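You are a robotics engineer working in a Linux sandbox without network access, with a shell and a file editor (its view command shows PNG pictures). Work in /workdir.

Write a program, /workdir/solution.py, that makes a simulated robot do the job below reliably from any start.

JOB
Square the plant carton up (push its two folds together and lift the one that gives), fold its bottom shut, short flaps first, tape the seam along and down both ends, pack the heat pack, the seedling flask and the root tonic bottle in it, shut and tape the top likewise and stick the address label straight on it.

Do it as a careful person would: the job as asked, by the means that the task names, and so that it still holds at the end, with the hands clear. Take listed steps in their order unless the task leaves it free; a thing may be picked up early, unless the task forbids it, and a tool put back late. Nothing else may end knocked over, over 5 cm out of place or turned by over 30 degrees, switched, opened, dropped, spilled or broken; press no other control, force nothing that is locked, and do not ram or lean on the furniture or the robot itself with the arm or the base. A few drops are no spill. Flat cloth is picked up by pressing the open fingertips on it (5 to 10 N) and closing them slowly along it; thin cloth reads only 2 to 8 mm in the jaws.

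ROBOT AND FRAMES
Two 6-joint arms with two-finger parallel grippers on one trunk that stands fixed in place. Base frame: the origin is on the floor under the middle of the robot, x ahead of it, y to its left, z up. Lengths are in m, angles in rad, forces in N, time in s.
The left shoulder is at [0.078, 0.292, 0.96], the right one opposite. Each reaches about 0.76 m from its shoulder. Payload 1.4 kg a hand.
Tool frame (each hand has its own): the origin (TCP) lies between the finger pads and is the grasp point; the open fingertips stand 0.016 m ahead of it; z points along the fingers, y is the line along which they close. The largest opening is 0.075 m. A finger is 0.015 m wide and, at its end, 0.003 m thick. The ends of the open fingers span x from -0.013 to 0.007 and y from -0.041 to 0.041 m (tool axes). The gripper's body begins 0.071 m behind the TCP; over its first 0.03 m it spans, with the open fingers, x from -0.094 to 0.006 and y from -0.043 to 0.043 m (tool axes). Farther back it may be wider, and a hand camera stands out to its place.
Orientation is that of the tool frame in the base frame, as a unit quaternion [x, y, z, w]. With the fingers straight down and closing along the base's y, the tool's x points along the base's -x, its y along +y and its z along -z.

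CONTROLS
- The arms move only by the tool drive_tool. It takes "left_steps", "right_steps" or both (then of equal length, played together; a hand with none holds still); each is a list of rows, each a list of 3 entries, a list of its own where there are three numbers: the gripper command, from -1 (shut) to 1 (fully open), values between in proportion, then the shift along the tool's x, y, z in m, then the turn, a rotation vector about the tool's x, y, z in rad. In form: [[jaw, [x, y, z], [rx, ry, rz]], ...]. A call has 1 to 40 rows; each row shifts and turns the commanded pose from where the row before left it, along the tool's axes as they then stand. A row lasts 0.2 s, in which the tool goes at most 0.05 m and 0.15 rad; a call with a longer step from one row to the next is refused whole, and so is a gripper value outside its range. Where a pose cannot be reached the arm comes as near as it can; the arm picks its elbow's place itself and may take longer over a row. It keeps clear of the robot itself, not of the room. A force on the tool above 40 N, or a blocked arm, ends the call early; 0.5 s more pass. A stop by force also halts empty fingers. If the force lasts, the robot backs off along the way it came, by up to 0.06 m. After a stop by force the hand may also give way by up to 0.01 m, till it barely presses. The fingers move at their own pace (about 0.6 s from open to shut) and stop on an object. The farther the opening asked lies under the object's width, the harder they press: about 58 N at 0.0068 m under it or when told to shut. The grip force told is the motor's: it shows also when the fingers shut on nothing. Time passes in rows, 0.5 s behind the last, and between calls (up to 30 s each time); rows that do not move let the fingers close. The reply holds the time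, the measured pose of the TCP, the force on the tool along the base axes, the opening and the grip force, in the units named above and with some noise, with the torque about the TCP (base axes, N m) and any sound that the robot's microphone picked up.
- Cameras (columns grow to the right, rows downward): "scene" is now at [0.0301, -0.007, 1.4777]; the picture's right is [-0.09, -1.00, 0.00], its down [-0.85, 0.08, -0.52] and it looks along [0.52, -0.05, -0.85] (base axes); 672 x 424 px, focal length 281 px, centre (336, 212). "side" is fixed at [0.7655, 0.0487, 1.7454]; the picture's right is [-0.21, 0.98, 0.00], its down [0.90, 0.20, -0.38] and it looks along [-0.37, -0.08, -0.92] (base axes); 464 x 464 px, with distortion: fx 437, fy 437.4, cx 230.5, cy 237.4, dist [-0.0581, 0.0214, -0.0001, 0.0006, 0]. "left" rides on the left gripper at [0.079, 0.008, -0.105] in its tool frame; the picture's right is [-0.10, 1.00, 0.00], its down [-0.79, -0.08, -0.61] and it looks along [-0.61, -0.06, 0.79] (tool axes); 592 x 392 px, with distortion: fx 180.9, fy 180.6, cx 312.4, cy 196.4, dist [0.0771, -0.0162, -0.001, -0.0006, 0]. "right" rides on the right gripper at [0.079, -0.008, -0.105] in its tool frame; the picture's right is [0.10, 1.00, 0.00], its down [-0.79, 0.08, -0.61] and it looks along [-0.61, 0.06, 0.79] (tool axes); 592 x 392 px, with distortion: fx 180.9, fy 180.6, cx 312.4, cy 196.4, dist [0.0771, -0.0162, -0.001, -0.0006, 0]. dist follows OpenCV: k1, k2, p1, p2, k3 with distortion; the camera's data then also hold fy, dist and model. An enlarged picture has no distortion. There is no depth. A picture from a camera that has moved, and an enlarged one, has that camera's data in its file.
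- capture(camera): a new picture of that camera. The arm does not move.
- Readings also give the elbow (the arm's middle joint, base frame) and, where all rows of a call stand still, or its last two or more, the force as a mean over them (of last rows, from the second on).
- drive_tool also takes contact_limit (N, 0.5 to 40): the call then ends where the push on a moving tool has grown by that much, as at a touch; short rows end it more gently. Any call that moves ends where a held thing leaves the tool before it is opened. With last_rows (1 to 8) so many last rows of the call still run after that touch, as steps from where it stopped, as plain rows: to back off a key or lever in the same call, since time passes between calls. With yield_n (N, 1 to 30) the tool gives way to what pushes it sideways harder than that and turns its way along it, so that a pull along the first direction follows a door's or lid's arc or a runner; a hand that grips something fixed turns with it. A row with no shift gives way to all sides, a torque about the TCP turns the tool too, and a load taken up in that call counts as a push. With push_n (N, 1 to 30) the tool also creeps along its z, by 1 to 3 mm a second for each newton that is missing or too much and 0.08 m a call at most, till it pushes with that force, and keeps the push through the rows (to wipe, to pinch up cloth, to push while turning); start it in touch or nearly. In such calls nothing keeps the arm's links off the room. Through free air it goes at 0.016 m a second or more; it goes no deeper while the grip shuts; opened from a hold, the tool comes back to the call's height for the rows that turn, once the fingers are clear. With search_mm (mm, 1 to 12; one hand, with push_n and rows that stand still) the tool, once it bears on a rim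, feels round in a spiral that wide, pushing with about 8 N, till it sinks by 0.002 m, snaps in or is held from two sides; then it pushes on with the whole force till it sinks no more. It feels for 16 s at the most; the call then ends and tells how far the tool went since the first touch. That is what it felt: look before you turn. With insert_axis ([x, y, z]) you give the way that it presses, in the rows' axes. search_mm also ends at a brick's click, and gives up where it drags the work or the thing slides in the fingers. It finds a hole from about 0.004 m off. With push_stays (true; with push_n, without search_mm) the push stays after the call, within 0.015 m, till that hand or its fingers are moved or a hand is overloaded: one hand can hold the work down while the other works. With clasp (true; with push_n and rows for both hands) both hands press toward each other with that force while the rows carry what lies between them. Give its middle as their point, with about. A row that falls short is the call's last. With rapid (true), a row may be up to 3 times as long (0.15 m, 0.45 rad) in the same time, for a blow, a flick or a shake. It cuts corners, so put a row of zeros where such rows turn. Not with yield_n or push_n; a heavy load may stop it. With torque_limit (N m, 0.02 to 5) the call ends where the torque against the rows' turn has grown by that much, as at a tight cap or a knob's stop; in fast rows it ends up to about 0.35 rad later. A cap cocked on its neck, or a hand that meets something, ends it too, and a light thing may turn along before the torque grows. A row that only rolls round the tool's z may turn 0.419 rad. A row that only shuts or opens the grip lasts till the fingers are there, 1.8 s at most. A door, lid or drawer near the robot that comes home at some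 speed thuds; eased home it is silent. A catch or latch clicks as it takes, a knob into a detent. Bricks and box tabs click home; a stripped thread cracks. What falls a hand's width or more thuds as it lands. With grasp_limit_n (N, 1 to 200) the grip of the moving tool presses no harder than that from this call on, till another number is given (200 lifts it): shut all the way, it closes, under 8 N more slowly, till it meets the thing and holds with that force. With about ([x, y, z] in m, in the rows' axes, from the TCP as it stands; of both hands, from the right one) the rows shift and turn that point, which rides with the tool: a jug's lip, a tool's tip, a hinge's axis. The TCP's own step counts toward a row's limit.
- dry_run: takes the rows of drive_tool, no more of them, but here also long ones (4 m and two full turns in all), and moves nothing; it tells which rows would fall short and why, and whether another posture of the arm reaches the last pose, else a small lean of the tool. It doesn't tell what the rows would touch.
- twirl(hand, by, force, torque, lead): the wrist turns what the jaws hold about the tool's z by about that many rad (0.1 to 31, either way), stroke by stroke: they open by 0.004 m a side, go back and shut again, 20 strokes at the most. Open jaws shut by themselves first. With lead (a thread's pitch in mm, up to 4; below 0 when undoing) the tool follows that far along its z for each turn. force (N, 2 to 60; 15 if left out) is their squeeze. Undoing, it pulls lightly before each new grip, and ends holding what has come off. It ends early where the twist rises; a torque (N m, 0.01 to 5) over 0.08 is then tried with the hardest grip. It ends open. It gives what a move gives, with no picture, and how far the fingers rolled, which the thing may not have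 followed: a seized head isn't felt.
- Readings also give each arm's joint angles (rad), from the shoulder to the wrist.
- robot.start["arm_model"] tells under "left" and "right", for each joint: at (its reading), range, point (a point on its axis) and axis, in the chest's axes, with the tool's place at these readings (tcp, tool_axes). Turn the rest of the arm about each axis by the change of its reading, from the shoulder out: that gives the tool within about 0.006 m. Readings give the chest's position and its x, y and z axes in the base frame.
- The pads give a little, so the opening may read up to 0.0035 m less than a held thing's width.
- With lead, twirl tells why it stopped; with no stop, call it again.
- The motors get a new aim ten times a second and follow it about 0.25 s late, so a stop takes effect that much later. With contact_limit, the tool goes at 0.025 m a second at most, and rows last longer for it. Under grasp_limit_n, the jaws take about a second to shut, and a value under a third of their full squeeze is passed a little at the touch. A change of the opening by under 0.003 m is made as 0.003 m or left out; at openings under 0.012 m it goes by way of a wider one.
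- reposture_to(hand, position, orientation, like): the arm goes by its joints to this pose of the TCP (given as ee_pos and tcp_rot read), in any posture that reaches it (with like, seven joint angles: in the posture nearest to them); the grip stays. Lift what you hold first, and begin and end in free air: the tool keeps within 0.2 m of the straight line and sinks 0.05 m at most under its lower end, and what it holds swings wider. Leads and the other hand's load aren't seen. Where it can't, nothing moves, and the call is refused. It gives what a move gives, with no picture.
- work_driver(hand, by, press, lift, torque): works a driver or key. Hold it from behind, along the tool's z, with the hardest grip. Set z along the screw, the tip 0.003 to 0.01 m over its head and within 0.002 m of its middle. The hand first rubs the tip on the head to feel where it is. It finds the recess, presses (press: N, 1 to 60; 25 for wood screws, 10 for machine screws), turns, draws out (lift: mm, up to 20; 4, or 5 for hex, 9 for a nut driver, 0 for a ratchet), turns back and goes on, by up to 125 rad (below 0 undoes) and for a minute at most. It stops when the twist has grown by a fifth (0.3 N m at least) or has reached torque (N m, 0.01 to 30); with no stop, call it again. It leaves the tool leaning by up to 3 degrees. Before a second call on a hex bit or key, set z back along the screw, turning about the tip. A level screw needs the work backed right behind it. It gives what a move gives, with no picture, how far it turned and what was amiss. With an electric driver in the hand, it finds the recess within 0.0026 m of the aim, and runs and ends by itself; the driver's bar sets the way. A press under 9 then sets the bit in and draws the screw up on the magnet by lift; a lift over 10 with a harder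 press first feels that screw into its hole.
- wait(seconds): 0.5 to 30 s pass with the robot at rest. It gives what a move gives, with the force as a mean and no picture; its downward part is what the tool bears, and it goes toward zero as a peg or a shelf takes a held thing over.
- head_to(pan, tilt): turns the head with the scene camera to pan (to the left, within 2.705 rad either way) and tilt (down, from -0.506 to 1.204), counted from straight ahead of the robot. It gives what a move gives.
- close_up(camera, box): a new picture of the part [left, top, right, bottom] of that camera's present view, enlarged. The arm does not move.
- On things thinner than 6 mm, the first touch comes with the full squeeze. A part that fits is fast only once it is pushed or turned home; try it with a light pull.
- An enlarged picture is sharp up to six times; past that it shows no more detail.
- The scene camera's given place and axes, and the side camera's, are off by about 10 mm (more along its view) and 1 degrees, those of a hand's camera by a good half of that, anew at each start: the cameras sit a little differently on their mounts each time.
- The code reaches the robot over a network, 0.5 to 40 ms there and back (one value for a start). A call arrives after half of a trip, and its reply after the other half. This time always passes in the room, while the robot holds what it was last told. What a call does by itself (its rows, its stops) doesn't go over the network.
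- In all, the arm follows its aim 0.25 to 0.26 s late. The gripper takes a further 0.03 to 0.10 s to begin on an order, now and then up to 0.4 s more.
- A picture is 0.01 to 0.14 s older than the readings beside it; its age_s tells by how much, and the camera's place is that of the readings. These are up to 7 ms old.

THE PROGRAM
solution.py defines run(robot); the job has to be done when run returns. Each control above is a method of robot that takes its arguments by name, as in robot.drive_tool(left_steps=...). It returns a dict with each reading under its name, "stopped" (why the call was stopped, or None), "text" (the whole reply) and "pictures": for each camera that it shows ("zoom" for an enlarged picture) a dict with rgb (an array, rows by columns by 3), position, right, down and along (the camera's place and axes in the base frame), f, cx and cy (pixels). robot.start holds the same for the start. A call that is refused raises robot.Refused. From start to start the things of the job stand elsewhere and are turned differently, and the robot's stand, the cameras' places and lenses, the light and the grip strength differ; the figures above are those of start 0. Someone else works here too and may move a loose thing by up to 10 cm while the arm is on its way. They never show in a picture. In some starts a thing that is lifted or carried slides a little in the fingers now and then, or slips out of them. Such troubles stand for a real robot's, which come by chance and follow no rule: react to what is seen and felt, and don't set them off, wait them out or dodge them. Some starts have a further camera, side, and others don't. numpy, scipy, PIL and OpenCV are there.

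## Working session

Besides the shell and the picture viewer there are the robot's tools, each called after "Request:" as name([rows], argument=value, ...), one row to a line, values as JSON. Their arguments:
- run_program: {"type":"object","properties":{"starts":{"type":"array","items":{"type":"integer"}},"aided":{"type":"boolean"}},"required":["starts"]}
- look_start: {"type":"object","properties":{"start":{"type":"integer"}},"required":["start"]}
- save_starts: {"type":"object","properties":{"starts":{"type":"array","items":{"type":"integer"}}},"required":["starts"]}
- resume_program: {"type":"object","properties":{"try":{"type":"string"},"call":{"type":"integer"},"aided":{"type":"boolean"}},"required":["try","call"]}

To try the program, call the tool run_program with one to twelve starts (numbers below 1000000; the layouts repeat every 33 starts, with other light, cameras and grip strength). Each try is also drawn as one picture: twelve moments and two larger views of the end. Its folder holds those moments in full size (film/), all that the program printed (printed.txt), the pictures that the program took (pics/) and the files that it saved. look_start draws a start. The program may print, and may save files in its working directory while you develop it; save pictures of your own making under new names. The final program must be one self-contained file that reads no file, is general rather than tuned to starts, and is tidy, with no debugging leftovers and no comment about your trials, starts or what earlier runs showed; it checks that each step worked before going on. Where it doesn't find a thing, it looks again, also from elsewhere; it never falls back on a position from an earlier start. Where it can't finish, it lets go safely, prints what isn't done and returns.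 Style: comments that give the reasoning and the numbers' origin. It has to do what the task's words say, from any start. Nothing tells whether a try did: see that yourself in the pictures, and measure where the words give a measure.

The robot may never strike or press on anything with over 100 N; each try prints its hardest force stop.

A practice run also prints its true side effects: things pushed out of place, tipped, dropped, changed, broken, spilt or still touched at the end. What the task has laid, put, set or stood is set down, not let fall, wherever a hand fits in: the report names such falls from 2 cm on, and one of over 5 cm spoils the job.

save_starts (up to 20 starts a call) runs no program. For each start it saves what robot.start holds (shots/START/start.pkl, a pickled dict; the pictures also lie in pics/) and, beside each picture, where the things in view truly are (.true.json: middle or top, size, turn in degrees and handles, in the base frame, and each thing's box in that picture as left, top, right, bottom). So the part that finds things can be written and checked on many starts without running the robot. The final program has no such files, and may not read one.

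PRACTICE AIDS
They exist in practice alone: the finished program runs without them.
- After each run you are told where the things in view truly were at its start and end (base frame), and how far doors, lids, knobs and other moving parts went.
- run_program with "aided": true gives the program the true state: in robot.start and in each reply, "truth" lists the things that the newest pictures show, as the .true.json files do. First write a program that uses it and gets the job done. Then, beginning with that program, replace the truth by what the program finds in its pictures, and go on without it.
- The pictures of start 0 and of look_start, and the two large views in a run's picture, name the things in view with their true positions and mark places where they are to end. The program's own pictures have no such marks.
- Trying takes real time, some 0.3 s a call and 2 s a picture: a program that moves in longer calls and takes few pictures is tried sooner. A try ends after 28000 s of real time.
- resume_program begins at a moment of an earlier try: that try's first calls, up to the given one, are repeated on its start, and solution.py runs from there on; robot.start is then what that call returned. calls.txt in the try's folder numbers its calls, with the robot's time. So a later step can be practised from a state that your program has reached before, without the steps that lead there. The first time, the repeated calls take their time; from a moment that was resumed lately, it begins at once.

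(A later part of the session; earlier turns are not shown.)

```bash
cd /workdir; cat src/f_carton.py src/g_job.py src/i_turn.py src/x_job.py
```

```text
# ---------------------------------------------------------------- the carton

END, SIDE_WALL, RIM = LENGTH / 2 + BOARD, WIDTH / 2 + BOARD, HEIGHT / 2 + BOARD / 2     # outer half sizes when shut
TOP, BOTTOM = 1, -1
FRONT, RIGHT, BACK, LEFT = range(4)
LYING = np.column_stack([EY, UP, EX])       # the carton's axes as it lies at first, its bottom toward the robot


class Carton:
    """Four walls hinged into a loop, with a flap at each end of each.

    T is its middle: x along the long walls, y from the front wall to the back wall, z toward the top flaps.
    angle is 0 when flat and a right angle when square; flaps[end] holds how far each flap is folded in.
    """

    def __init__(self, R, xy, angle=math.pi / 2, flaps=None):
        self.angle = angle
        self.flaps = {TOP: np.zeros(4), BOTTOM: np.zeros(4)} if flaps is None else {e: f.copy() for e, f in flaps.items()}
        self.T = pose((*xy[:2], 0.0), R)
        self.T[2, 3] = TABLE - self.plates()[..., 2].min()

    def hinges(self):
        """The four creases between the walls, from the left fold round by the front wall."""
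        rise = WIDTH / 2 * vec(-math.cos(self.angle), math.sin(self.angle), 0)
        return np.array([s * LENGTH / 2 * EX + r * rise for s, r in ((1, -1), (-1, -1), (-1, 1), (1, 1))])

    def plates(self):
        """The eight corners of each wall and flap."""
        hinges, out = self.hinges(), []
        for i in range(4):
            a, b = hinges[i], hinges[(i + 1) % 4]
            along = unit(b - a)
            normal = vec(-along[1], along[0], 0)
            short = BOARD * (i % 2)                     # the short flaps hinge one board lower, and are longer
            ends = np.array([a, b]) + BOARD / 2 * normal
            out.append((ends, -(HEIGHT / 2 - short) * UP, (HEIGHT - 2 * short) * UP, normal))
            for end in (TOP, BOTTOM):
                c, s = math.cos(self.flaps[end][i]), math.sin(self.flaps[end][i])
                out.append((ends + 0.003 * np.array([along, -along]), end * (HEIGHT / 2 - short) * UP,
                            (FLAP + short) * (end * c * UP - s * normal), c * normal + end * s * UP))
        ends, start, reach, normal = (np.array(a) for a in zip(*out))
        corner = (ends[:, :, None, None] + start[:, None, None, None] + vec(0, 1)[:, None, None] * reach[:, None, None, None]
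                  + vec(-1, 1)[:, None] * BOARD / 2 * normal[:, None, None, None])
        return apply(self.T, corner.reshape(12, 8, 3))

    def gaps(self, balls):
        """Each ball's distance from the nearest wall or flap."""
        plates = self.plates()
        axes = np.stack([plates[:, i] - plates[:, 0] for i in (4, 2, 1)], 1)
        size = np.linalg.norm(axes, axis=2)
        p = np.einsum("pij,pbj->pbi", axes / size[..., None], balls[:, :3] - plates.mean(1)[:, None])
        return np.linalg.norm(np.maximum(np.abs(p) - size[:, None] / 2, 0), axis=2).min(0) - balls[:, 3]

    def moved(self, T):
        """The same carton with its middle at T, on the table or not."""
        other = copy.copy(self)
        other.T = T
        return other

    def changed(self, shift=(0, 0), turn=0.0, angle=0.0):
        return Carton(rot(UP, turn) @ self.T[:3, :3], self.T[:2, 3] + shift, self.angle + angle, self.flaps)

    def hull(self):
        p = apply(inv(self.T), self.plates().reshape(-1, 3))
        return Thing(self.T @ pose((p.max(0) + p.min(0)) / 2), (p.max(0) - p.min(0)) / 2)

    def as_flat(self):
        """While it lies on its front wall: the frame that it would have if it fell flat."""
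        R = self.T[:3, :3] @ LYING.T
        p = apply(self.T, self.hinges()[0]) - FLAT_HALF[1] * R[:, 1]
        return pose((*p[:2], TABLE), R)


def lying(C, angle):
    """The carton opened by angle from its flat place C."""
    return Carton(C[:3, :3] @ LYING, apply(C, (0, WIDTH / 2 * (1 - math.cos(angle)), 0)), angle)


def covered(view, balls, margin):
    """The pixels that these balls may hide."""
    mask = np.zeros(view.rgb.shape[:2], np.uint8)
    depth = apply(inv(view.T), balls[:, :3])[:, 2]
    for uv, d, r in zip(view.project(balls[:, :3]), depth, balls[:, 3]):
        if d > 0.02 and np.abs(uv).max() < 5000:
            cv2.circle(mask, (int(uv[0]), int(uv[1])), int(view.f[0] * (r + margin) / d), 1, -1)
    return mask > 0


def card_evidence(view, arms):
    """1 where the picture shows card, lit or shaded, -1 where not, and 0 where an arm may hide it."""
    h, s, v = hsv_of(view.rgb)
    card = np.clip((s - 0.33) / 0.1, -1, 1)
    card = np.minimum(card, np.clip((16 - np.abs(h - 31)) / 4, -1, 1))
    card = np.minimum(card, np.clip((v - 0.05) / 0.03, -1, 1))
    card[(s > 0.76) & (v > 0.4)] = -1       # the heat pack's orange
    card[covered(view, arms, 0.03) & (card < 0)] = 0
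    return card


def outline(view, plates, shrink=1):
    mask = np.zeros((int(view.size[1]) // shrink, int(view.size[0]) // shrink), np.uint8)
    for uv in view.project(plates):
        points = np.round(((uv + 0.5) / shrink - 0.5) * 16).astype(np.int32)
        cv2.fillConvexPoly(mask, cv2.convexHull(points), 1, cv2.LINE_8, 4)
    return mask


def climb(score, x, steps, rounds):
    """Pattern search: try each step both ways, then halve the steps."""
    x, steps = np.array(x, float), np.array(steps, float)
    best = score(x)
    for _ in range(rounds):
        for _ in range(12):
            before = best
            for step in steps:
                for sign in (1, -1):
                    value = score(x + sign * step)
                    if value > best:
                        x, best = x + sign * step, value
                        break
            if best == before:
                break
        steps = steps / 2
    return x, best


def fit_carton(view, hidden, guess, shear=False, far=False):
    """The carton whose outline covers most card, and the share of that outline that shows card."""
    evidence = card_evidence(view, hidden)

    def made(x):
        return guess.changed(x[:2], x[2], x[3])

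    def scorer(shrink):
        small = cv2.resize(evidence, None, fx=1 / shrink, fy=1 / shrink, interpolation=cv2.INTER_AREA)
        return lambda x: float(small[:int(view.size[1]) // shrink, :int(view.size[0]) // shrink]
                               [outline(view, made(x).plates(), shrink) > 0].sum())

    along = guess.T[:2, 0]
    steps = [(0.01, 0, 0, 0), (0, 0.01, 0, 0), (0, 0, 0.08, 0)]
    if shear:       # either long wall may be the one that is best seen
        steps += [(0, 0, 0, 0.1), (*(0.0075 * along), 0, 0.1), (*(-0.0075 * along), 0, 0.1)]
    starts = [np.zeros(4)]
    if far:
        starts += [vec(a, b, 0, 0) for a in (-0.07, 0, 0.07) for b in (-0.07, 0, 0.07) if a or b]
    coarse = scorer(1 if far else 2)
    x = max((climb(coarse, x, steps, 2) for x in starts), key=lambda r: r[1])[0]
    carton = made(climb(scorer(1), x, np.array(steps) / 4, 3)[0])
    seen = evidence[(outline(view, carton.plates()) > 0) & (evidence != 0)]
    return carton, (np.mean(seen > 0) if len(seen) > 300 else 0.0)


# ---------------------------------------------------------- moving about safely

class Room:
    """What stands where, and ways for the arms that keep off it."""

    def __init__(self, rig):
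        self.rig = rig
        self.things = {}
        self.held = {hand: np.zeros((0, 4)) for hand in HANDS}      # balls in the tool frame for what a hand carries

    def other(self, arm):
        return self.rig.right if arm is self.rig.left else self.rig.left

    def balls(self, arm, T=None, opening=None):
        T = arm.aim if T is None else T
        opening = max(arm.opening(), (arm.jaw + 1) / 2 * MAX_OPENING) if opening is None else opening
        return np.vstack([placed_balls(T, self.held[arm.hand]), body_balls(arm.hand, T, opening)])

    def hiding(self):
        return np.vstack([self.balls(arm, arm.read()) for arm in self.rig.arms])

    def gaps(self, arm, T, skip=(), opening=None, beside=None):
        """The room (m) that the arm has at T: to its joints' ends, the robot's body, the other arm and each thing."""
        balls = self.balls(arm, T, opening)
        gaps = [arm.margin(T) / 8, own_gap(balls) - 0.015]
        if "arm" not in skip:
            gaps.append(balls_gap(balls, self.balls(self.other(arm)) if beside is None else beside))
        if "table" not in skip:
            gaps.append((balls[:, 2] - balls[:, 3]).min() - TABLE)
        return vec(*gaps, *(t.gap(balls) for name, t in self.things.items() if name not in skip))

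    def gap(self, *args):
        return self.gaps(*args).min()

    def travel(self, arm, T, skip=()):
        """Swing to T, by way of other poses if the direct way comes nearer to anything than its two ends do."""
        if arm.margin(T) < -0.02:
            raise Failed("the %s arm cannot reach where it has to go" % arm.hand)
        start, beside, rng = arm.aim, self.balls(self.other(arm)), np.random.default_rng(0)
        ends = np.minimum(self.gaps(arm, start, skip), self.gaps(arm, T, skip))
        need = np.minimum(ends - 0.003, np.r_[0.01, 0.015, 0.045, [0.03] * (len(ends) - 3)])
        lifts = [vec(*d) for d in ((0, 0, 0.06), (0, 0, 0.12), (-0.04, 0, 0.2), (-0.04, 0.08 * SIDE[arm.hand], 0.06))]
        routes = [[]] + [[shifted(P, d)] for d in lifts for P in (T, start)]
        routes += [[shifted(start, a), shifted(T, b)] for a in lifts for b in lifts]
        routes += [[shifted(start, d), PARK[arm.hand], shifted(T, d)] for d in lifts]
        a, b = arm.solve(start)[0], arm.solve(T)[0]
        routes += [[arm.tool_at(q + rng.normal(0, 0.35, 6) - vec(0, 0.2, 0, 0, 0, 0)) for q in middles]
                   for middles in [[(a + b) / 2]] * 40 + [[a, b]] * 80]
        best, way = -1.0, None
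        for ways in routes:
            if any(arm.margin(P) < 0.05 for P in ways):
                continue
            path, spare = sum((arm.arc(B, A) for A, B in zip([start] + ways, ways + [T])), []), 0.0
            for P in path:
                spare = min(spare, (self.gaps(arm, P, skip, None, beside) - need).min())
                if spare <= best:
                    break
            if spare > best:
                best, way = spare, path
            if best == 0:
                break
        if best < -0.015:
            raise Failed("the %s arm finds no free way" % arm.hand)
        why = self.rig.play({arm: way})
        if why:
            raise Failed("the %s arm was stopped on its way: %s" % (arm.hand, why))

    def park(self, *arms):
        for arm in arms or self.rig.arms:
            if apart(arm.aim, PARK[arm.hand])[0] > 0.02:
                self.travel(arm, PARK[arm.hand])

    def room_on(self, arm, way, cartons, opening, floor):
        """The least room along a way on which the fingertips, and nothing else, touch the carton.

        Near the tips the room is counted in proportion, as an angle. Gives up once it is under floor.
        """
        room = min(arm.margin(T) for T in way) / 8
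        depth = (TIP - hand_balls(opening)[:, 2]) / 0.07
        for T, carton in zip(way, cartons):
            if room < floor:
                break
            gaps = carton.gaps(self.balls(arm, T, opening)[len(self.held[arm.hand]):])
            gaps[:len(depth)] = np.where(depth > 0.2, gaps[:len(depth)] / np.clip(depth, 0.2, 1), 1)
            room = min(room, gaps.min(), self.gap(arm, T, ("arm", "carton"), opening))
        return room

    def best_ways(self, options, cartons, openings, enough=0.02):
        """Of each arm's ways (a pose for each of these states of the carton) the one, or the pair, with most room.

        The options come in the order of preference. Returns the index for each arm, and the room.
        """
        ranked = []
        for arm, ways in options.items():
            rooms, opening = [], openings[arm]
            for way in ways:
                rooms.append(min(enough, self.room_on(arm, way, cartons, opening, max(rooms, default=-1) - 0.012)))
                if rooms.count(enough) == 12:
                    break
            ranked.append([(i, rooms[i], [self.balls(arm, T, opening) for T in ways[i]])
                           for i in sorted(range(len(rooms)), key=lambda i: -rooms[i])[:12]])
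        if len(ranked) == 1:
            return ranked[0][0][:2]
        best = (None, None, -1.0)
        for i, room_i, balls_i in ranked[0]:
            for k, room_k, balls_k in ranked[1]:
                if min(room_i, room_k) > best[2]:
                    room = min(room_i, room_k, min(map(balls_gap, balls_i, balls_k)) - 0.015)
                    best = max(best, (i, k, room), key=lambda b: b[2])
        return best


# ------------------------------------------------------- turning the carton over

CLASP = 7               # N from each side: ten times what the carton's weight needs
CLASP_OPENING = 0.05
TIP_CORNER = {1: vec(0.007, 0, TIP), -1: vec(-0.003, 0, TIP)}       # on the camera's side and on the other; the pads grip there


def level_frame(carton):
    """At the carton's middle: y along its long walls, z up."""
    u = unit(carton.T[:3, 0] * (1, 1, 0))
    return pose(carton.T[:3, 3], np.column_stack([np.cross(u, UP), u, UP]))


def heading_of(carton):
    return math.atan2(carton.T[1, 0], carton.T[0, 0])


def carton_way(carton, xy, heading, roll, lift, count):
    """The carton on its way up, round by roll about its long axis, and down at its new place."""
    R0, swing, way = carton.T[:3, :3], heading - heading_of(carton), []
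    for s in np.linspace(0, 1, count):
        R = rot(UP, s * swing) @ rot(level_frame(carton)[:3, 1], s * roll) @ R0
        way.append(Carton(R, carton.T[:2, 3] + s * (np.asarray(xy) - carton.T[:2, 3]), carton.angle, carton.flaps))
    top = max(c.T[2, 3] for c in way) + lift
    heights = np.interp(np.linspace(0, 1, count), (0, 0.35, 0.65, 1), (way[0].T[2, 3] + lift, top, top, way[-1].T[2, 3] + lift))
    return [carton] + [c.moved(shifted(c.T, max(z - c.T[2, 3], lift) * UP)) for c, z in zip(way, heights)] + [way[-1]]


def clasp_way(hand, cartons, pitch, x, z, inward, camera_in):
    """The hand's poses with both fingertips on a short wall of each of these cartons.

    The hand may swivel about the line between its fingertips, so how far it points inward changes on the way.
    """
    s, first = SIDE[hand], inv(cartons[0].T) @ level_frame(cartons[0])
    angles = np.linspace(*inward, len(cartons) - 2)
    return [c.T @ first @ tip_pose(vec(x, s * END, z), rot(EY, pitch) @ rot(UP, -s * a) @ frame(EX, -s * camera_in * UP),
                                   TIP_CORNER[camera_in])
            for c, a in zip(cartons, np.r_[angles[0], angles, angles[-1]])]


def clasp_holds(carton, roll):
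    """The two fingertips stand along the wall's length where they can: that keeps the soft tube from shearing."""
    if not roll:
        spots, pitches = ((0, 0.02), (0, -0.02)), (90, 75, 60)
    elif abs(carton.T[2, 2]) > 0.7:
        spots, pitches = ((-0.03, 0.015), (0.0, 0.015), (0.03, 0.015)), (10, 0, 20)
    else:
        spots, pitches = ((0.0, 0.04), (-0.025, 0.04), (0.025, 0.04), (-0.01, 0.015)), (10, 20, 0, 30)
    return [(rad(pitch), x, z, np.radians((a, b)), camera_in)
            for camera_in, angles in ((1, (45, 60, 30)), (-1, (60, 72))) for a in angles for b in angles
            for pitch in pitches for x, z in spots]


class Turning(Squaring):
    """The carton is carried and turned between both hands, as it is too wide for one and too light to grip hard."""

    def plan_carry(self, xy, heading, roll):
        states, holds = carton_way(self.carton, xy, heading, roll, 0.02, 4), clasp_holds(self.carton, roll)
        i, k, room = self.best_ways({arm: [clasp_way(arm.hand, states, *hold) for hold in holds] for arm in self.rig.arms},
                                    states, dict.fromkeys(self.rig.arms, CLASP_OPENING), 0.015)
        note("carry", i, k, room)
        return room, (holds[i], holds[k])

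    def carry_carton(self, xy, heading, roll, holds):
        arms, way = self.rig.arms, carton_way(self.carton, xy, heading, roll, 0.02, 25)
        paths = {arm: clasp_way(arm.hand, way, *hold) for arm, hold in zip(arms, holds)}

        def go(steps, force, away=0.0):
            return self.rig.play({arm: [shifted(paths[arm][i], away * SIDE[arm.hand] * way[i].T[:3, 0]) for i in steps] for arm in arms},
                                 {arm: [-force * SIDE[arm.hand] * way[i].T[:3, 0] for i in steps] for arm in arms})

        for arm, hold in zip(arms, holds):
            arm.jaw, arm.push_at = jaw_for(CLASP_OPENING), TIP_CORNER[hold[-1]]
            self.travel(arm, shifted(paths[arm][0], 0.015 * SIDE[arm.hand] * way[0].T[:3, 0] + 0.02 * UP))
        go([0, 0], 0, 0.008)
        for arm in arms:
            arm.settle(0.002)
        go([0, 0], 0)
        go([0, 0], CLASP)
        if DEBUG: DEBUG("clasped")
        go(range(14), CLASP)
        if DEBUG: DEBUG("mid")
        go(range(14, len(way) - 1), CLASP)
        if DEBUG: DEBUG("turned")
        self.rig.move_both(*(shifted(paths[arm][-1], -0.002 * UP) for arm in arms), step=0.005, pushes=[arm.push for arm in arms])
        go([-1, -1], 0)
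        go([-1, -1], 0, 0.02)
        self.set_carton(way[-1])


class Job(Turning):
    def __init__(self, robot):
        self.rig = Rig(robot)
        self.eyes = Eyes(self.rig)
        Room.__init__(self, self.rig)
```

```bash
cd /workdir; cat src/h_square.py src/dev.py; cat exp/e27.py
```

```text
# ------------------------------------------------------------ squaring it up

ITEMS = ("flask", "bottle", "heat pack")
FLAT_ANGLE = rad(2)
ENTRY_X = 0.374         # from here on the left wrist clears the platform with the fingers as low as 33 degrees
FAR_LIMIT = 0.645       # the leaflet's foot begins behind this
OVERBEND = rad(137)     # as far as the walls go
TIP_MIDDLE = vec(0.002, 0, TIP)
OUTER_TIP = vec(0.002, -MAX_OPENING / 2, TIP)       # the tip of the right hand's right finger
UPPER_EDGE = vec(0.002, 0.003, TIP)                 # of the shut fingertips
LOWER_EDGE = vec(0.002, -0.003, TIP)
PIN = 18
SET_TIME = 6            # s that a crease is held bent, for it takes its set slowly
DEBUG = None
LEANS = np.radians((35, 27, 20, 12))                # the more the lifting finger leans, the less it needs friction


def rest_angle(bent):
    """Where the walls come to rest after they were bent this far."""
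    return bent - rad(44) - rad(11) * math.cos(bent - rad(44))


def lifting_pose(C, angle, lean, pitch, off=0.0, x=-0.11):
    """The right hand with its outer finger against the right fold, as the right wall stands at this angle.

    The fold rests on the pad at first, the tip just under it; later the tip bears on the wall's face.
    """
    s = min(1.0, angle / rad(50))
    reach = 0.148 + off - (0.005 * math.tan(lean)) * (1 - s) - 0.008 * s
    lean += s * (LEANS[0] - lean)
    point = (x, -0.035 - reach * math.cos(angle) - 0.003 * math.sin(angle), 0.002 + reach * math.sin(angle) * (1 - 0.2 * (1 - s)))
    return tip_pose(apply(C, point), C[:3, :3] @ rot(EY, -pitch + s * (pitch - 0.2)) @ rot(EX, lean) @ frame(-UP, EY), OUTER_TIP)


class Squaring(Room):
    """The steps that turn the flat carton into a square tube."""

    def set_carton(self, carton):
        self.carton = carton
        self.things["carton"] = carton.hull()

    def see_carton(self, guess=None, shear=False):
        """Find the carton near where it should be, or failing that farther off. Returns how far off it was."""
        guess = guess or self.carton
        for far in (False, True):
            view = self.eyes.close(guess.plates().reshape(-1, 3), margin=0.45 if far else 0.2)
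            carton, fill = fit_carton(view, self.hiding(), guess, shear, far)
            off = np.abs(carton.plates() - guess.plates()).max()
            note("carton", far, carton.T[:3, 3], math.degrees(carton.angle), "fill %.3f off %.4f" % (fill, off))
            if fill > 0.9 and (far or off < 0.04):
                self.set_carton(carton)
                return off
        raise Failed("the carton is not to be seen")

    def flat_goal(self, now):
        """Where the flat carton leaves room for both hands, with the way there pushing least aside."""
        prints = {name: t.footprint() for name, t in self.things.items() if name not in ("carton", "label")}
        far = max(FAR_LIMIT, corners(flat_pose(*now), FLAT_HALF)[:, 0].max())
        others = [t for name, t in self.things.items() if name != "carton"]
        hand = hand_balls(MAX_OPENING)

        def gaps(place):
            return vec(*(Thing(flat_pose(*place), (*FLAT_HALF, 1.0)).gap(balls) for balls in prints.values()))

        def price(name):
            """An item behind the carton has free table behind it, so it may well be nudged along."""
            if name not in ITEMS:
                return 5
            return 0.15 if self.things[name].T[0, 3] > 0.58 and abs(self.things[name].T[1, 3] - now[1]) < 0.19 else 1

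        need, prices = np.minimum(gaps(now), 0.012), vec(*map(price, prints))

        def cost(goal):
            way = np.array([gaps(now + s * (goal - now)) for s in (0.25, 0.5, 0.75, 1.0)])
            C = flat_pose(*goal)
            room = clearance(placed_balls(lifting_pose(C, 0.0, LEANS[-1], 0.6, 0.012), hand), others)
            return -(0.02 * abs(goal[2] - 0.05) + 0.05 * np.linalg.norm(goal[:2] - now[:2])
                     + 5 * max(0, ENTRY_X - (goal[0] - FLAT_HALF[0] * math.cos(goal[2])))
                     + 5 * max(0, corners(C, FLAT_HALF)[:, 0].max() - far)
                     + prices @ np.maximum(need - way.min(0), 0) + 2 * max(0, 0.01 - room) + 0.1 * max(0, 0.04 - room))

        steps = [(0.02, 0, 0), (0, 0.02, 0), (0, 0, 0.1), (0, 0.02, 0.1), (0, 0.02, -0.1), (0.02, 0, 0.1), (0.02, 0, -0.1)]
        return max((climb(cost, (max(now[0], 0.505), now[1], yaw), steps, 4) for yaw in (0.05, now[2])), key=lambda r: r[1])[0]

    def slide_flat(self, goal):
        """Both hands press their shut fingertips on the flat carton and draw it along."""
        now, left, right = self.carton.as_flat(), self.rig.left, self.rig.right
        way = line(now, flat_pose(*goal), 0.012, 0.05)
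        holds = {}
        for arm, y in ((left, 0.135), (right, -0.025)):
            arm.jaw, arm.push_at = SHUT, TIP_MIDDLE
            point = vec(-0.07, y, FLAT_TOP - 0.003 * (arm is left))
            R = rot(UP, -0.55 * SIDE[arm.hand]) @ rot(EY, -0.4) @ frame(-UP, EY)
            holds[arm] = [tip_pose(apply(C, point), R) for C in [now] + way]
            self.travel(arm, shifted(holds[arm][0], 0.06 * UP))
        if self.see_carton() > 0.015:
            return
        self.rig.move_both(holds[left][0], holds[right][0], step=0.02)
        self.rig.move_both(holds[left][0], holds[right][0], pushes=(-6 * UP, -6 * UP))
        drag = 2 * unit(way[-1][:3, 3] - now[:3, 3]) - 6 * UP
        self.rig.play({arm: path[1:] for arm, path in holds.items()}, {arm: [drag] * len(way) for arm in holds})
        self.rig.move_both(left.aim, right.aim)
        self.rig.move_both(shifted(left.aim, 0.06 * UP), shifted(right.aim, 0.06 * UP))
        self.set_carton(lying(way[-1], FLAT_ANGLE))

    def lay_flat_carton(self):
        for _ in range(3):
            self.park()
            now = see_flat(self.eyes)[0]
            if now is None:
                raise Failed("the flat carton is not to be seen")
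            self.set_carton(lying(flat_pose(*now), FLAT_ANGLE))
            goal = self.flat_goal(now)
            note("flat", now, goal)
            if np.all(np.abs(goal - now) < (0.006, 0.015, 0.08)):
                return
            self.slide_flat(goal)
        self.park()
        self.see_carton()

    def opening_holds(self, C):
        """The left hand's axes, as low as may be, and the right hand's lean and pitch, all with room to work."""
        left, right = self.rig.arms
        lifts = [(lean, pitch) for lean in LEANS for pitch in (0.2, 0.4, 0.6)]
        rooms = [self.gap(right, lifting_pose(C, 0.0, *lift, 0.012), ("table", "carton", "arm"), MAX_OPENING) for lift in lifts]
        lifts = [lift for lift, room in zip(lifts, rooms) if room >= min(max(rooms), 0.008)]
        for pitch in np.radians(np.arange(32, 60, 2)):
            for heading in (-0.2, -0.1, 0.0, 0.1, 0.2):
                R = rot(UP, heading) @ rot(EY, pitch) @ frame(EX, UP)
                T = tip_pose(apply(C, (-FLAT_HALF[0] - 0.006, 0, 0.005)), R, UPPER_EDGE)
                if self.gap(left, T, ("table", "carton", "arm"), 0.0) > 0.008:
                    beside = self.balls(left, shifted(T, 0.02 * C[:3, 0]), 0.0)
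                    for lift in lifts:
                        if all(balls_gap(self.balls(right, lifting_pose(C, rad(a), *lift), MAX_OPENING), beside) > 0.002
                               for a in (0, 15, 30, 50, 90, 135)):
                            return R, lift
        raise Failed("the hands find no room at the flat carton")

    def pin_lower_layer(self, R):
        """Work the left fingertips in between the two layers and press the lower one on the table.

        Without that the stiff creases keep the carton flat, and it would rise as one with the lifted fold.
        """
        left, right = self.rig.arms
        C = self.carton.as_flat()
        X, Y = C[:3, 0], C[:3, 1]
        left.jaw, right.jaw = SHUT, OPEN
        left.push_at, right.push_at = UPPER_EDGE, TIP_MIDDLE

        def tips(depth, z, y=0.0):
            return tip_pose(apply(C, (depth - FLAT_HALF[0], y, z)), R, UPPER_EDGE)

        steady = max((tip_pose(apply(C, (0.0, -0.02, FLAT_TOP)), rot(UP, heading) @ rot(EY, -lean) @ frame(-UP, EY))
                      for heading in (1.3, 1.1, 0.9) for lean in (0.55, 0.7)),
                     key=lambda T: min(right.margin(shifted(T, 0.05 * UP)), 0.15))
        self.travel(left, tips(-0.006, 0.05))
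        self.travel(right, shifted(steady, 0.05 * UP))
        if self.see_carton() > 0.006:
            return False
        right.move(steady, step=0.02)
        right.move(steady, push=-22 * UP - 4 * X)
        left.move(tips(-0.006, 0.012), step=0.015)
        left.settle(0.0007)
        left.move(tips(-0.006, 0.0055), step=0.003)
        left.settle(0.0007)
        before = right.read()[:3, 3]
        left.move(tips(0.005, 0.008), step=0.002, push=3 * X)
        for depth, y in ((0.010, 0.02), (0.015, -0.02), (0.019, 0.02), (0.021, -0.01)):     # sawing eases the friction
            left.move(tips(depth, 0.011, y), step=0.008, push=5 * X + UP + 2 * np.sign(y) * Y)
        left.move(tips(0.021, 0.0085, 0.0), push=4 * X)
        note("entered", apply(inv(C) @ left.read(), UPPER_EDGE), "slid", right.read()[:3, 3] - before)
        left.push_at = LOWER_EDGE
        left.move(left.read(), push=-PIN * UP)
        note("pinned", apply(inv(C) @ left.read(), left.push_at))
        right.move(right.aim)
        right.move_by(0.05 * UP)
        return True

    def lift_fold(self, C, lift):
        right = self.rig.right
        right.push_at = OUTER_TIP
        beside = lifting_pose(C, 0.0, *lift, 0.01)
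        self.travel(right, shifted(beside, 0.09 * UP))
        right.move(shifted(beside, 0.01 * UP))
        right.settle()
        right.move(beside, step=0.004)
        right.move(lifting_pose(C, 0.0, *lift), step=0.003, push=6 * C[:3, 1])

    def bend_walls(self, C, lift, start, end):
        """Turn the right wall from start to end, follow it back as it springs, and take both hands off."""
        (left, right), Y = self.rig.arms, C[:3, 1]
        angles = np.linspace(start, end, math.ceil((end - start) / rad(3)) + 1)[1:]
        # The creases yield at about 3 N across the wall; a squeeze keeps the fold from slipping off the pad.
        self.rig.play({right: [lifting_pose(C, a, *lift) for a in angles]},
                      {right: [3 * (UP * math.cos(a) + Y * math.sin(a)) + 6 * Y * max(0, math.cos(a)) ** 4 for a in angles]})
        self.rig.call("wait", seconds=SET_TIME)
        if DEBUG: DEBUG("bent")
        rest = rest_angle(end)
        right.move(*(lifting_pose(C, a, *lift) for a in np.linspace(end, rest + rad(5), 11)))
        right.move(shifted(right.aim, -0.04 * Y), shifted(right.aim, -0.06 * Y + 0.05 * UP), step=0.015)
        left.move(left.aim)
        out = -FLAT_HALF[0] - 0.008 - apply(inv(C) @ left.aim, LOWER_EDGE)[0]
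        left.move(shifted(left.aim, 0.012 * UP), shifted(left.aim, 0.03 * UP + out * C[:3, 0]), step=0.015)
        self.set_carton(lying(C, rest))

    def tube_gap(self, angle, shift, names):
        """The room between these things and the tube, if its walls stood at angle and it lay by shift to the right."""
        C = self.carton.as_flat()
        tube = lying(shifted(C, -shift * C[:3, 1]), angle)
        return min((tube.gaps(self.things[name].rim()).min() for name in names if name in self.things), default=1.0)

    def push_tube_right(self):
        """Make room for the left wall to swing out, as far as the feeder allows."""
        left, C, angle = self.rig.left, self.carton.as_flat(), self.carton.angle
        Y, distance = C[:3, 1], 0.0
        while (distance < 0.13 and self.tube_gap(angle - rad(10), distance + 0.005, ["feeder"]) > 0.005
               and (self.tube_gap(OVERBEND, distance, ITEMS + ("gun",)) < 0.02 or C[1, 3] + 0.075 - distance > 0.02)):
            distance += 0.005
        if distance < 0.015:
            return
        left.jaw, left.push_at = OPEN, TIP_MIDDLE
        ways = [[tip_pose(apply(C, (0, FLAT_HALF[1] + 0.008 - z / math.tan(angle), z)) - d * Y,
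                          C[:3, :3] @ rot(EX, -lean) @ frame(-UP, side * EX)) for d in (0, distance)]
                for z in (0.05, 0.07, 0.09, 0.11) for lean in (0.35, 0.6, 0.85, 0.15) for side in (1, -1)]
        cartons = [self.carton, self.carton.changed(-distance * Y[:2])]
        i, room = self.best_ways({left: ways}, cartons, {left: MAX_OPENING})
        note("push", distance, i, room)
        self.travel(left, shifted(ways[i][0], 0.05 * UP + 0.02 * Y))
        left.move(shifted(ways[i][0], 0.012 * Y), ways[i][1], step=0.012)
        left.move_by(0.02 * Y + 0.05 * UP)
        self.set_carton(cartons[1])

    def overbend(self):
        """Pin the floor of the half-open tube and bend the walls on past square, as far as they spring back."""
        (left, right), C, angle = self.rig.arms, self.carton.as_flat(), self.carton.angle
        X, Y, end = C[:3, 0], C[:3, 1], OVERBEND
        while end > rad(110) and self.tube_gap(end, 0.0, ITEMS + ("gun",)) < 0.002:
            end -= rad(2)
        angles = np.linspace(angle, end, 4)
        pins = [tip_pose(apply(C, (x, y, BOARD)), rot(UP, heading) @ rot(EY, pitch) @ frame(EX, UP), LOWER_EDGE)
                for x in (-0.10, -0.11) for y in (0.07, 0.09, 0.11) for pitch in np.radians((34, 42, 50)) for heading in (0, -0.3, 0.3)]
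        lifts = [(lean, pitch, 0.0, x) for x in (-0.01, -0.04, -0.08) for lean in LEANS[:2] for pitch in (0.2, 0.5)]
        i, k, room = self.best_ways({left: [[T] * 4 for T in pins], right: [[lifting_pose(C, a, *lift) for a in angles] for lift in lifts]},
                                    [lying(C, a) for a in angles], {left: 0.0, right: MAX_OPENING}, 0.012)
        note("overbend", math.degrees(end), i, k, room)
        left.jaw, right.jaw, left.push_at, right.push_at = SHUT, OPEN, LOWER_EDGE, OUTER_TIP
        beside = shifted(lifting_pose(C, angle, *lifts[k]), -0.02 * Y)
        self.travel(right, shifted(beside, 0.04 * UP - 0.02 * Y))
        self.travel(left, shifted(pins[i], 0.035 * UP - 0.04 * X))
        left.move(shifted(pins[i], 0.014 * UP - 0.03 * X), shifted(pins[i], 0.014 * UP), pins[i], step=0.015)
        left.move(left.aim, push=-14 * UP)
        right.move(beside, step=0.015)
        self.bend_walls(C, lifts[k], angle, end)

    def square_up(self):
        for _ in range(5):
            if self.carton.angle > rad(25):
                break
            self.lay_flat_carton()
            R, lift = self.opening_holds(self.carton.as_flat())
            if self.pin_lower_layer(R):
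                self.see_carton()
                self.lift_fold(self.carton.as_flat(), lift)
                self.bend_walls(self.carton.as_flat(), lift, 0.0, rad(97))
            self.park(self.rig.right, self.rig.left)
            self.see_carton(shear=True)
        else:
            raise Failed("the carton does not open")
        for _ in range(5):
            self.push_tube_right()
            self.park()
            self.see_carton(shear=True)
            self.overbend()
            self.park(self.rig.right, self.rig.left)
            self.see_carton(shear=True)
            if self.carton.angle > rad(86):
                return
        raise Failed("the carton does not stay square")

import pickle, sys, time as _time
np.set_printoptions(precision=4,suppress=True,linewidth=170)
_LOG=open('log.txt','w')
_REC=[]
_N0=0
_STATE=None
def ncall(): return _N0+len(_REC)
def log(*a):
    print(*a,file=_LOG); _LOG.flush()
_call=Rig.call
def _c(self,name,**args):
    r=_call(self,name,**args)
    _REC.append(dict(n=ncall()+1,name=name,args=args,aim={a.hand:a.aim for a in self.arms},told={a.hand:a.told for a in self.arms},r={k:v for k,v in r.items() if k!='pictures'},last={k:v for k,v in self.reply.items() if k not in('pictures','arm_model','truth','text')},
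        pics={c:{a:b for a,b in p.items() if a!='rgb'} for c,p in r['pictures'].items()}))
    if r['stopped'] or 'out of reach' in r['text']:
        log('  !! call',ncall(),name,r['stopped'],[l for l in r['text'].split('\n') if 'reach' in l])
    return r
Rig.call=_c
def st(tag,*arms,C=None,at=None):
    for a in arms or _W.rig.arms:
        M=a.read();p=apply(M,a.push_at if at is None else at)
        log('[%d]'%ncall(),tag,a.hand[0],'tip',(p if C is None else apply(inv(C),p)).round(4),'m-a',((M[:3,3]-a.aim[:3,3])*1000).round(0),'a%.1f'%math.degrees(apart(M,a.aim)[1]),'F',a.force(),'op %.4f'%a.opening())
def truth(rig,keys=None):
    for r in _REC[::-1]:
        if 'truth' in r['r']: return {t['name']:t for t in r['r']['truth']}
    return {t['name']:t for t in rig.robot.start['truth']}
def tr(rig,tag=''):
    t=truth(rig)
    c=t.get('plant carton',{})
    log('   T',tag,c.get('centre'),c.get('yaw'),c.get('tilt'),{''.join(x[0] for x in k.split()[2:]).replace('bbf','Kb').replace('btf','Kt').replace('fbf','Fb').replace('ftf','Ft').replace('lbf','Lb').replace('ltf','Lt').replace('rbf','Rb').replace('rtf','Rt'):v['now'] for k,v in sorted(t.items()) if 'now' in v and 'plant carton' in k})
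def dump():
    pickle.dump(_REC,open('rec.pkl','wb'))
def zoom_at(rig,cam,p,half,name=None):
    if cam not in _W.eyes.wide: _W.eyes.wide[cam]=View(rig.picture(cam))
    v=_W.eyes.wide[cam] if cam=='side' else _W.eyes.lens(cam)
    u=v.project(np.array(p));r=v.f[0]*half/apply(inv(v.T),p)[2];rx=r*v.size[0]/v.size[1]
    pic=rig.picture(cam,[max(0,u[0]-rx),max(0,u[1]-r),min(v.size[0],u[0]+rx),min(v.size[1],u[1]+r)])
    if name: cv2.imwrite(name+'.png',pic['rgb'][:,:,::-1])
    return pic
def snap(rig,name,p=(0.42,0.03,0.82),half=0.22,cams=('scene','side')):
    ims=[]
    for cam in cams:
        try:
            if cam in HANDS: im=rig.picture(cam)['rgb']
            else: im=zoom_at(rig,cam,p,half)['rgb']
        except Exception as e:
            log('snap',cam,e); continue
        ims.append(cv2.resize(im,(im.shape[1]*424//im.shape[0],424),interpolation=cv2.INTER_AREA))
    im=np.hstack(ims)[:,:,::-1].copy()
    cv2.putText(im,name+' [%d]'%ncall(),(5,18),0,0.6,(0,255,255),2)
    cv2.imwrite('s_%03d_%s.png'%(ncall(),name),im)
def note(*a): log('[%d]'%ncall(),*a)
class W: pass
import io
class _P(pickle.Pickler):
    def persistent_id(self,o):
        if o is _W.rig.robot: return 'robot'
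        if isinstance(o,type) and globals().get(o.__name__) is o and o.__name__ in _OWN: return 'c:'+o.__name__
        if isinstance(o,np.ndarray) and o.ndim==3 and o.dtype==np.uint8: return 'img'
def _load(b,robot):
    class U(pickle.Unpickler):
        def persistent_load(self,k): return robot if k=='robot' else None if k=='img' else globals()[k[2:]]
    return U(io.BytesIO(b)).load()
def ckpt(w,name):
    reply=w.rig.reply;w.rig.reply={k:v for k,v in reply.items() if k not in('pictures','arm_model','truth','text')}
    f=io.BytesIO();_P(f,4).dump(w.__dict__);w.rig.reply=reply
    pickle.dump((ncall(),f.getvalue()),open('ck_%s.pkl'%name,'wb'))
    log('CKPT',name,ncall())
_OWN=('Carton','Gun','Thing','Room','Rig','Arm','Eyes','View','Job')
def run(robot):
    global _N0
    w=Job.__new__(Job) if 'Job' in globals() else W()
    if _STATE:
        _N0,b=pickle.loads(_STATE);w.__dict__.update(_load(b,robot))
        if 'left_ee_pos' in robot.start: w.rig.reply=robot.start
    elif 'Job' in globals(): w.__init__(robot)
    else:
        w.rig=Rig(robot); w.eyes=Eyes(w.rig)
    global _W; _W=w
    try: main(w)
    except Exception:
        import traceback; log(traceback.format_exc()); print('EXC',traceback.format_exc()[-200:])
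    finally: dump()
def true_things(rig):
    t=truth(rig);out={}
    for k in ('heat pack','seedling flask','root tonic bottle','label feeder','address label','green tape gun'):
        if k in t: out[k]=Thing(flat_pose(*t[k]['centre'][:2],rad(t[k]['yaw']),t[k]['centre'][2]),np.array(t[k]['size'])/2,k[0] in 'sr')
    return out
def gaps(a,T,things={},op=None):
    b=body_balls(a.hand,T,a.opening() if op is None else op)
    return 'm%.2f own%.0f '%(a.margin(T),own_gap(b)*1000)+' '.join('%s %.0f'%(k.split()[-1],t.gap(b)*1000) for k,t in things.items() if t.gap(b)<0.03)+' z%.0f'%(((b[:,2]-b[:,3]).min()-TABLE)*1000)
def cheat(w,off=(0.006,0.003)):
    if not hasattr(w,'things'): Room.__init__(w,w.rig)
    w.eyes.look()
    names={'heat pack':'heat pack','seedling flask':'flask','root tonic bottle':'bottle','label feeder':'feeder','address label':'label','green tape gun':'gun'}
    for k,t in true_things(w.rig).items():
        t.T[:2,3]+=off;w.things[names[k]]=t
    if 'label' in w.things:
        l=w.things['label'];w.things['feeder']=Thing(pose(l.T[:3,3]*(1,1,0)+(0,0,0.7775),l.T[:3,:3])@pose((0,0.026,0)),(0.06,0.059,0.0375))
    log({k:t.T[:3,3].round(3).tolist() for k,t in w.things.items()})
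def main(w):
    global DEBUG
    rig,eyes=w.rig,w.eyes
    L,R=rig.arms
    def DEBUG(tag): rig.picture('scene');tr(rig,tag)
    w.square_up();snap(rig,'square');tr(rig)
    ckpt(w,'square')
    def DEBUG(tag): st(tag);snap(rig,tag,p=(0.45,0,0.88));tr(rig)
    room,holds=w.plan_carry((0.45,0.0),rad(90),rad(90))
    w.carry_carton((0.45,0.0),rad(90),rad(90),holds)
    w.park();w.see_carton(shear=True);snap(rig,'up',p=(0.45,0,0.88));tr(rig)
    ckpt(w,'up')
```

```bash
cd /workdir; cat mk; cat tools.py; cat runs/041_start17/log.txt | tail -30; ./mont 2 600 runs/041_start17/s_*.png
```

```text
#!/usr/bin/env python3
# usage: mk exp/file.py [RUN ckpt]  -> dev solution.py (optionally with the state of a checkpoint)
import sys,glob,pickle,os
os.chdir('/workdir')
s=''.join(open(f).read() for f in sorted(glob.glob('src/[a-y]_*.py')))+open('src/dev.py').read()
if len(sys.argv)>2:
    d=glob.glob('runs/%03d_*'%int(sys.argv[2]))[0];b=open(d+'/ck_%s.pkl'%sys.argv[3],'rb').read()
    s+='_STATE=%r\n'%b; print('resume try',d,'call',pickle.loads(b)[0])
s+=open(sys.argv[1]).read()
compile(s,'solution.py','exec');open('solution.py','w').write(s)
import json,glob,pickle,os,sys
for f in sorted(glob.glob('/workdir/src/[a-d]_*.py'))+sorted(glob.glob('/workdir/src/[e-y]_*.py')): exec(compile(open(f).read(),f,'exec'))
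np.set_printoptions(precision=4,suppress=True,linewidth=170)
def lastrun(k=1): return sorted(glob.glob('/workdir/runs/*'),key=lambda s:int(s.split('/')[-1].split('_')[0]))[-k]
def rundir(n): return glob.glob('/workdir/runs/%03d_*'%n)[0]
def loadpic(f):
    d=json.load(open(f[:-4]+'.json')); d['rgb']=cv2.imread(f)[:,:,::-1].copy(); return d
def save(im,f='/tmp/a.png'): cv2.imwrite(f,im[:,:,::-1] if im.ndim==3 else im)
def ortho(v,x0,x1,y0,y1,z,res=0.0005,grid=0.05):
    xs=np.arange(x1,x0,-res);ys=np.arange(y1,y0,-res)
    P=np.stack(np.broadcast_arrays(xs[:,None],ys[None,:],z),-1)
    im=v.sample(v.rgb,P)
    if grid:
        for x in np.arange(math.ceil(x0/grid)*grid,x1,grid):
            r=int(round((x1-x)/res));cv2.line(im,(0,r),(im.shape[1],r),(0,255,255),1) if 0 else im.__setitem__((slice(r,r+1),slice(None,None,6)),(0,255,255));cv2.putText(im,'%.2f'%x,(0,r-2),0,0.4,(255,255,0),1)
        for y in np.arange(math.ceil(y0/grid)*grid,y1,grid):
            c=int(round((y1-y)/res));im[::6,c:c+1]=(0,255,255);cv2.putText(im,'%.2f'%y,(c+2,12),0,0.4,(255,255,0),1)
    return im
def note(*a): print(*a)
def rundir(n,start=None): return glob.glob('/workdir/runs/%03d_start%s'%(n,'*' if start is None else start))[0]
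def recpics(R):
    """records of a run with their pictures attached"""
    rec=pickle.load(open(R+'/rec.pkl','rb'));fs=sorted((f for f in glob.glob(R+'/pics/*.png') if not os.path.basename(f).startswith('000')),key=lambda f:int(os.path.basename(f).split('_')[0]))
    rs=[r for r in rec if r['pics']];fs=fs[len(fs)-len(rs):]
    for r,f in zip(rs,fs): r['file']=f
    return rs
def mpose(r,h): return pose(r['last'][h+'_ee_pos'],Rotation.from_quat(r['last'][h+'_tcp_rot']).as_matrix())
def truth0(start):
    th={}
    for f in glob.glob(f'/workdir/shots/{start}/pics/*.true.json'):
        for t in json.load(open(f))['things']: th[t['name']]=t
    return th
def true_flat(start):
    t=truth0(start)['plant carton inside'];yaw=rad(t['yaw']+90)
    return vec(*apply(flat_pose(*t['top'][:2],yaw),(0.0495,-0.075,0))[:2],yaw)

class _W: pass
def loadck(n,name,start=None):
    import io
    N0,b=pickle.load(open(rundir(n,start)+'/ck_%s.pkl'%name,'rb'));w=Job.__new__(Job) if 'Job' in globals() else _W()
    class U(pickle.Unpickler):
        def persistent_load(self,k): return None if k in('robot','img') else globals()[k[2:]]
    w.__dict__.update(U(io.BytesIO(b)).load());return w
def recview(w,r):
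    """calibrated View of a recorded picture"""
    w.rig.reply=r['last'];return w.eyes.placed(r['args']['camera'],loadpic(r['file']))
def planeview(v,M,a0,a1,b0,b1,z,res=0.00025,grid=0.01,lab=2):
    a=np.arange(a0,a1,res);b=np.arange(b0,b1,res)
    P=np.stack(np.broadcast_arrays(a[None,:],b[:,None],z),-1)
    im=v.sample(v.rgb,apply(M,P));k=int(round(grid/res))
    for i in range(0,len(a),k):
        im[::4,i]=(0,255,255)
        if i%(k*lab)==0: cv2.putText(im,'%d'%round(a[i]*1000),(i,10),0,0.35,(255,255,0))
    for i in range(0,len(b),k):
        im[i,::4]=(0,255,255)
        if i%(k*lab)==0: cv2.putText(im,'%d'%round(b[i]*1000),(0,i),0,0.35,(255,255,0))
    return im
def things0(start):
    t=truth0(start);out={}
    for k in ('heat pack','seedling flask','root tonic bottle','label feeder','address label','green tape gun'):
        if k in t: out[k]=Thing(flat_pose(*t[k]['centre'][:2],rad(t[k]['yaw']),t[k]['centre'][2]),np.array(t[k]['size'])/2,k[0] in 'sr')
    return out
def job0(start):
    w=Job.__new__(Job);names={'heat pack':'heat pack','seedling flask':'flask','root tonic bottle':'bottle','label feeder':'feeder','address label':'label','green tape gun':'gun'}
    w.things={names[k]:t for k,t in things0(start).items()}
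    l=w.things['label'];w.things['feeder']=Thing(pose(l.T[:3,3]*(1,1,0)+(0,0,0.7775),l.T[:3,:3])@pose((0,0.026,0)),(0.06,0.059,0.0375))
    return w
def offline(n,name,start=None):
    w=loadck(n,name,start);return w,w.rig.left,w.rig.right

import traceback
WARN={};NOTES=[]
def _warn(kind,v):
    fn=[f for f in traceback.extract_stack() if '/src/' in f.filename and '/b_rig' not in f.filename and '/g_job' not in f.filename]
    k=(fn[-1].name+':%d'%fn[-1].lineno if fn else '?',kind);WARN[k]=min(WARN.get(k,9),v)
def _setreply(rig):
    for a in rig.arms:
        T=fk(a.hand,a.solve(a.aim)[0]);rig.reply[a.hand+'_ee_pos']=T[:3,3];rig.reply[a.hand+'_tcp_rot']=Rotation.from_matrix(T[:3,:3]).as_quat()
        rig.reply[a.hand+'_opening']=max((a.jaw+1)/2*MAX_OPENING,getattr(a,'holds',0));rig.reply[a.hand+'_contact_force']=[0,0,0]
def _mockplay(self,paths,pushes=None,**o):
    w=self.job;n=max(len(p) for p in paths.values())
    for i in range(n):
        for a,p in paths.items(): a.aim=p[min(i,len(p)-1)]
        _setreply(self);B={a:w.balls(a) for a in self.arms}
        g=balls_gap(*B.values())
        if g<-0.004: _warn('arms',g)
        for a in paths:
            if a.margin(a.aim)<0.03: _warn(a.hand+' margin',a.margin(a.aim))
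            if own_gap(B[a])<0.02: _warn(a.hand+' own',own_gap(B[a]))
            for k,t in w.things.items():
                if k!='carton' and t.gap(B[a])<0.003: _warn(a.hand+' '+k,t.gap(B[a]))
    self.rows+=n+3
    return None
def mock(start=None,w=None):
    Rig.play=_mockplay;Rig.call=lambda *a,**k:None
    if w is None:
        w=job0(start);things=w.things;rig=Rig.__new__(Rig);rig.reply={}
        for h in HANDS: rig.reply.update({h+'_ee_pos':PARK[h][:3,3],h+'_tcp_rot':Rotation.from_matrix(PARK[h][:3,:3]).as_quat(),h+'_opening':0.075})
        rig.left,rig.right=rig.arms=[Arm(rig,h) for h in HANDS];w.rig=rig;w.eyes=None;Room.__init__(w,rig);w.things=things
        w.set_carton(lying(flat_pose(*true_flat(start)),FLAT_ANGLE))
    w.rig.job=w;w.rig.rows=0
    def see(guess=None,shear=False):
        if guess is not None: w.set_carton(guess)
        return 0.0
    w.see_carton=see
    def sf(eyes):
        C=w.carton.as_flat();return vec(C[0,3],C[1,3],math.atan2(C[1,0],C[0,0])),None
    globals()['see_flat']=sf;globals()['note']=lambda *a:NOTES.append(' '.join(str(np.round(x,3)) if isinstance(x,(float,np.ndarray)) else str(x) for x in a));NOTES.clear()
    WARN.clear();return w
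def warns(): return '; '.join('%s %s %.3f'%(*k,v) for k,v in WARN.items())
def why(w,arm,way,cartons,op):
    names=['joint','own','table']+[k for k in w.things if k!='carton'];out=[]
    depth=(TIP-hand_balls(op)[:,2])/0.07
    for T,c in zip(way,cartons):
        g=w.gaps(arm,T,('arm','carton'),op);cg=c.gaps(w.balls(arm,T,op)[len(w.held[arm.hand]):]);cg[:len(depth)]=np.where(depth>0.2,cg[:len(depth)]/np.clip(depth,0.2,1),1)
        q=arm.solve(T)[0];m=np.minimum(q-Q_LOW,Q_HIGH-q);n=names[g.argmin()]
        if n=='joint': n='q%d'%(m.argmin()+1) if m.min()/8<g.min()+1e-4 else 'reach'
        out.append('%s %.0f'%((n,g.min()*1000) if g.min()<cg.min() else ('c%d'%cg.argmin(),cg.min()*1000)))
    return ' | '.join(out)
[125] push 0.05499999999999999 9 0.02
[130] carton False [ 0.5168 -0.0345  0.8071] 57.96665672347663 fill 0.959 off 0.0215
[130] overbend 137.0 0 0 0.0034999999999999476
   T bent [0.506, 0.004, 0.742] -88.0 0 {'Kb': -1.2, 'Kt': 0.0, 'bw': 45.0, 'Fb': -0.0, 'Ft': 0.2, 'Lb': 0.3, 'lw': 135.0, 'Rb': 1.2, 'Rt': -0.0, 'rw': 135.0}
[145] carton False [0.5146 0.0084 0.8185] 91.4271037869318 fill 0.949 off 0.0057
   T  [0.506, 0.004, 0.742] -88.0 0 {}
CKPT square 148
[148] carry 6 1 0.015
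[153] clasped l tip [0.537  0.1197 0.859 ] m-a [ 2. -3.  0.] a0.7 F [-2.6  5.6  1.2] op 0.0496
[153] clasped r tip [ 0.4919 -0.101   0.8582] m-a [-2.  5. -0.] a1.0 F [-1.5 -6.4  2.2] op 0.0500
   T  [0.527, -0.001, 0.742] -100.0 0 {'Kb': -1.1, 'Kt': 0.0, 'bw': 87.8, 'Fb': 0.0, 'Lb': 0.3, 'Lt': 0.0, 'lw': 92.2, 'Rb': 1.2, 'Rt': -0.0, 'rw': 92.2}
[156] mid l tip [0.516  0.0971 0.9311] m-a [ -9. -21.   7.] a4.2 F [-8.1  0.7  0.3] op 0.0496
[156] mid r tip [ 0.4828 -0.0904  0.965 ] m-a [-11.  18.   6.] a4.4 F [-5.1  0.5 -1. ] op 0.0500
   T  [0.507, 0.012, 0.742] -106.0 0 {'Kb': -0.9, 'Kt': 0.1, 'bw': 99.6, 'Fb': -0.0, 'Lb': 0.3, 'Lt': 0.0, 'lw': 80.4, 'Rb': 1.2, 'Rt': -0.0, 'rw': 80.4}
[159] turned l tip [0.4895 0.0907 0.8862] m-a [ -0. -22.  19.] a4.7 F [-2.9 -0.9  3.4] op 0.0496
[159] turned r tip [ 0.4835 -0.0916  0.9254] m-a [-6. 22.  9.] a3.4 F [-10.1   1.   -1.3] op 0.0500
   T  [0.507, 0.012, 0.742] -106.0 0 {'Kb': -0.5, 'Kt': 0.1, 'bw': 107.2, 'Fb': 0.1, 'Lb': 0.3, 'Lt': 0.0, 'lw': 72.8, 'Rb': 1.2, 'Rt': -0.0, 'rw': 72.8}
[167] carton False [ 0.45   -0.0463  0.871 ] 57.407734701039146 fill 0.879 off 0.0721
[168] carton True [ 0.45   -0.0466  0.871 ] 57.76583332299592 fill 0.881 off 0.0721
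Traceback (most recent call last):
  File "solution.py", line 1523, in run
    try: main(w)
         ~~~~^^^
  File "solution.py", line 1555, in main
    w.park();w.see_carton(shear=True);snap(rig,'up',p=(0.45,0,0.88));tr(rig)
             ~~~~~~~~~~~~^^^^^^^^^^^^
  File "solution.py", line 1120, in see_carton
    raise Failed("the carton is not to be seen")
<run_path>.Failed: the carton is not to be seen
```

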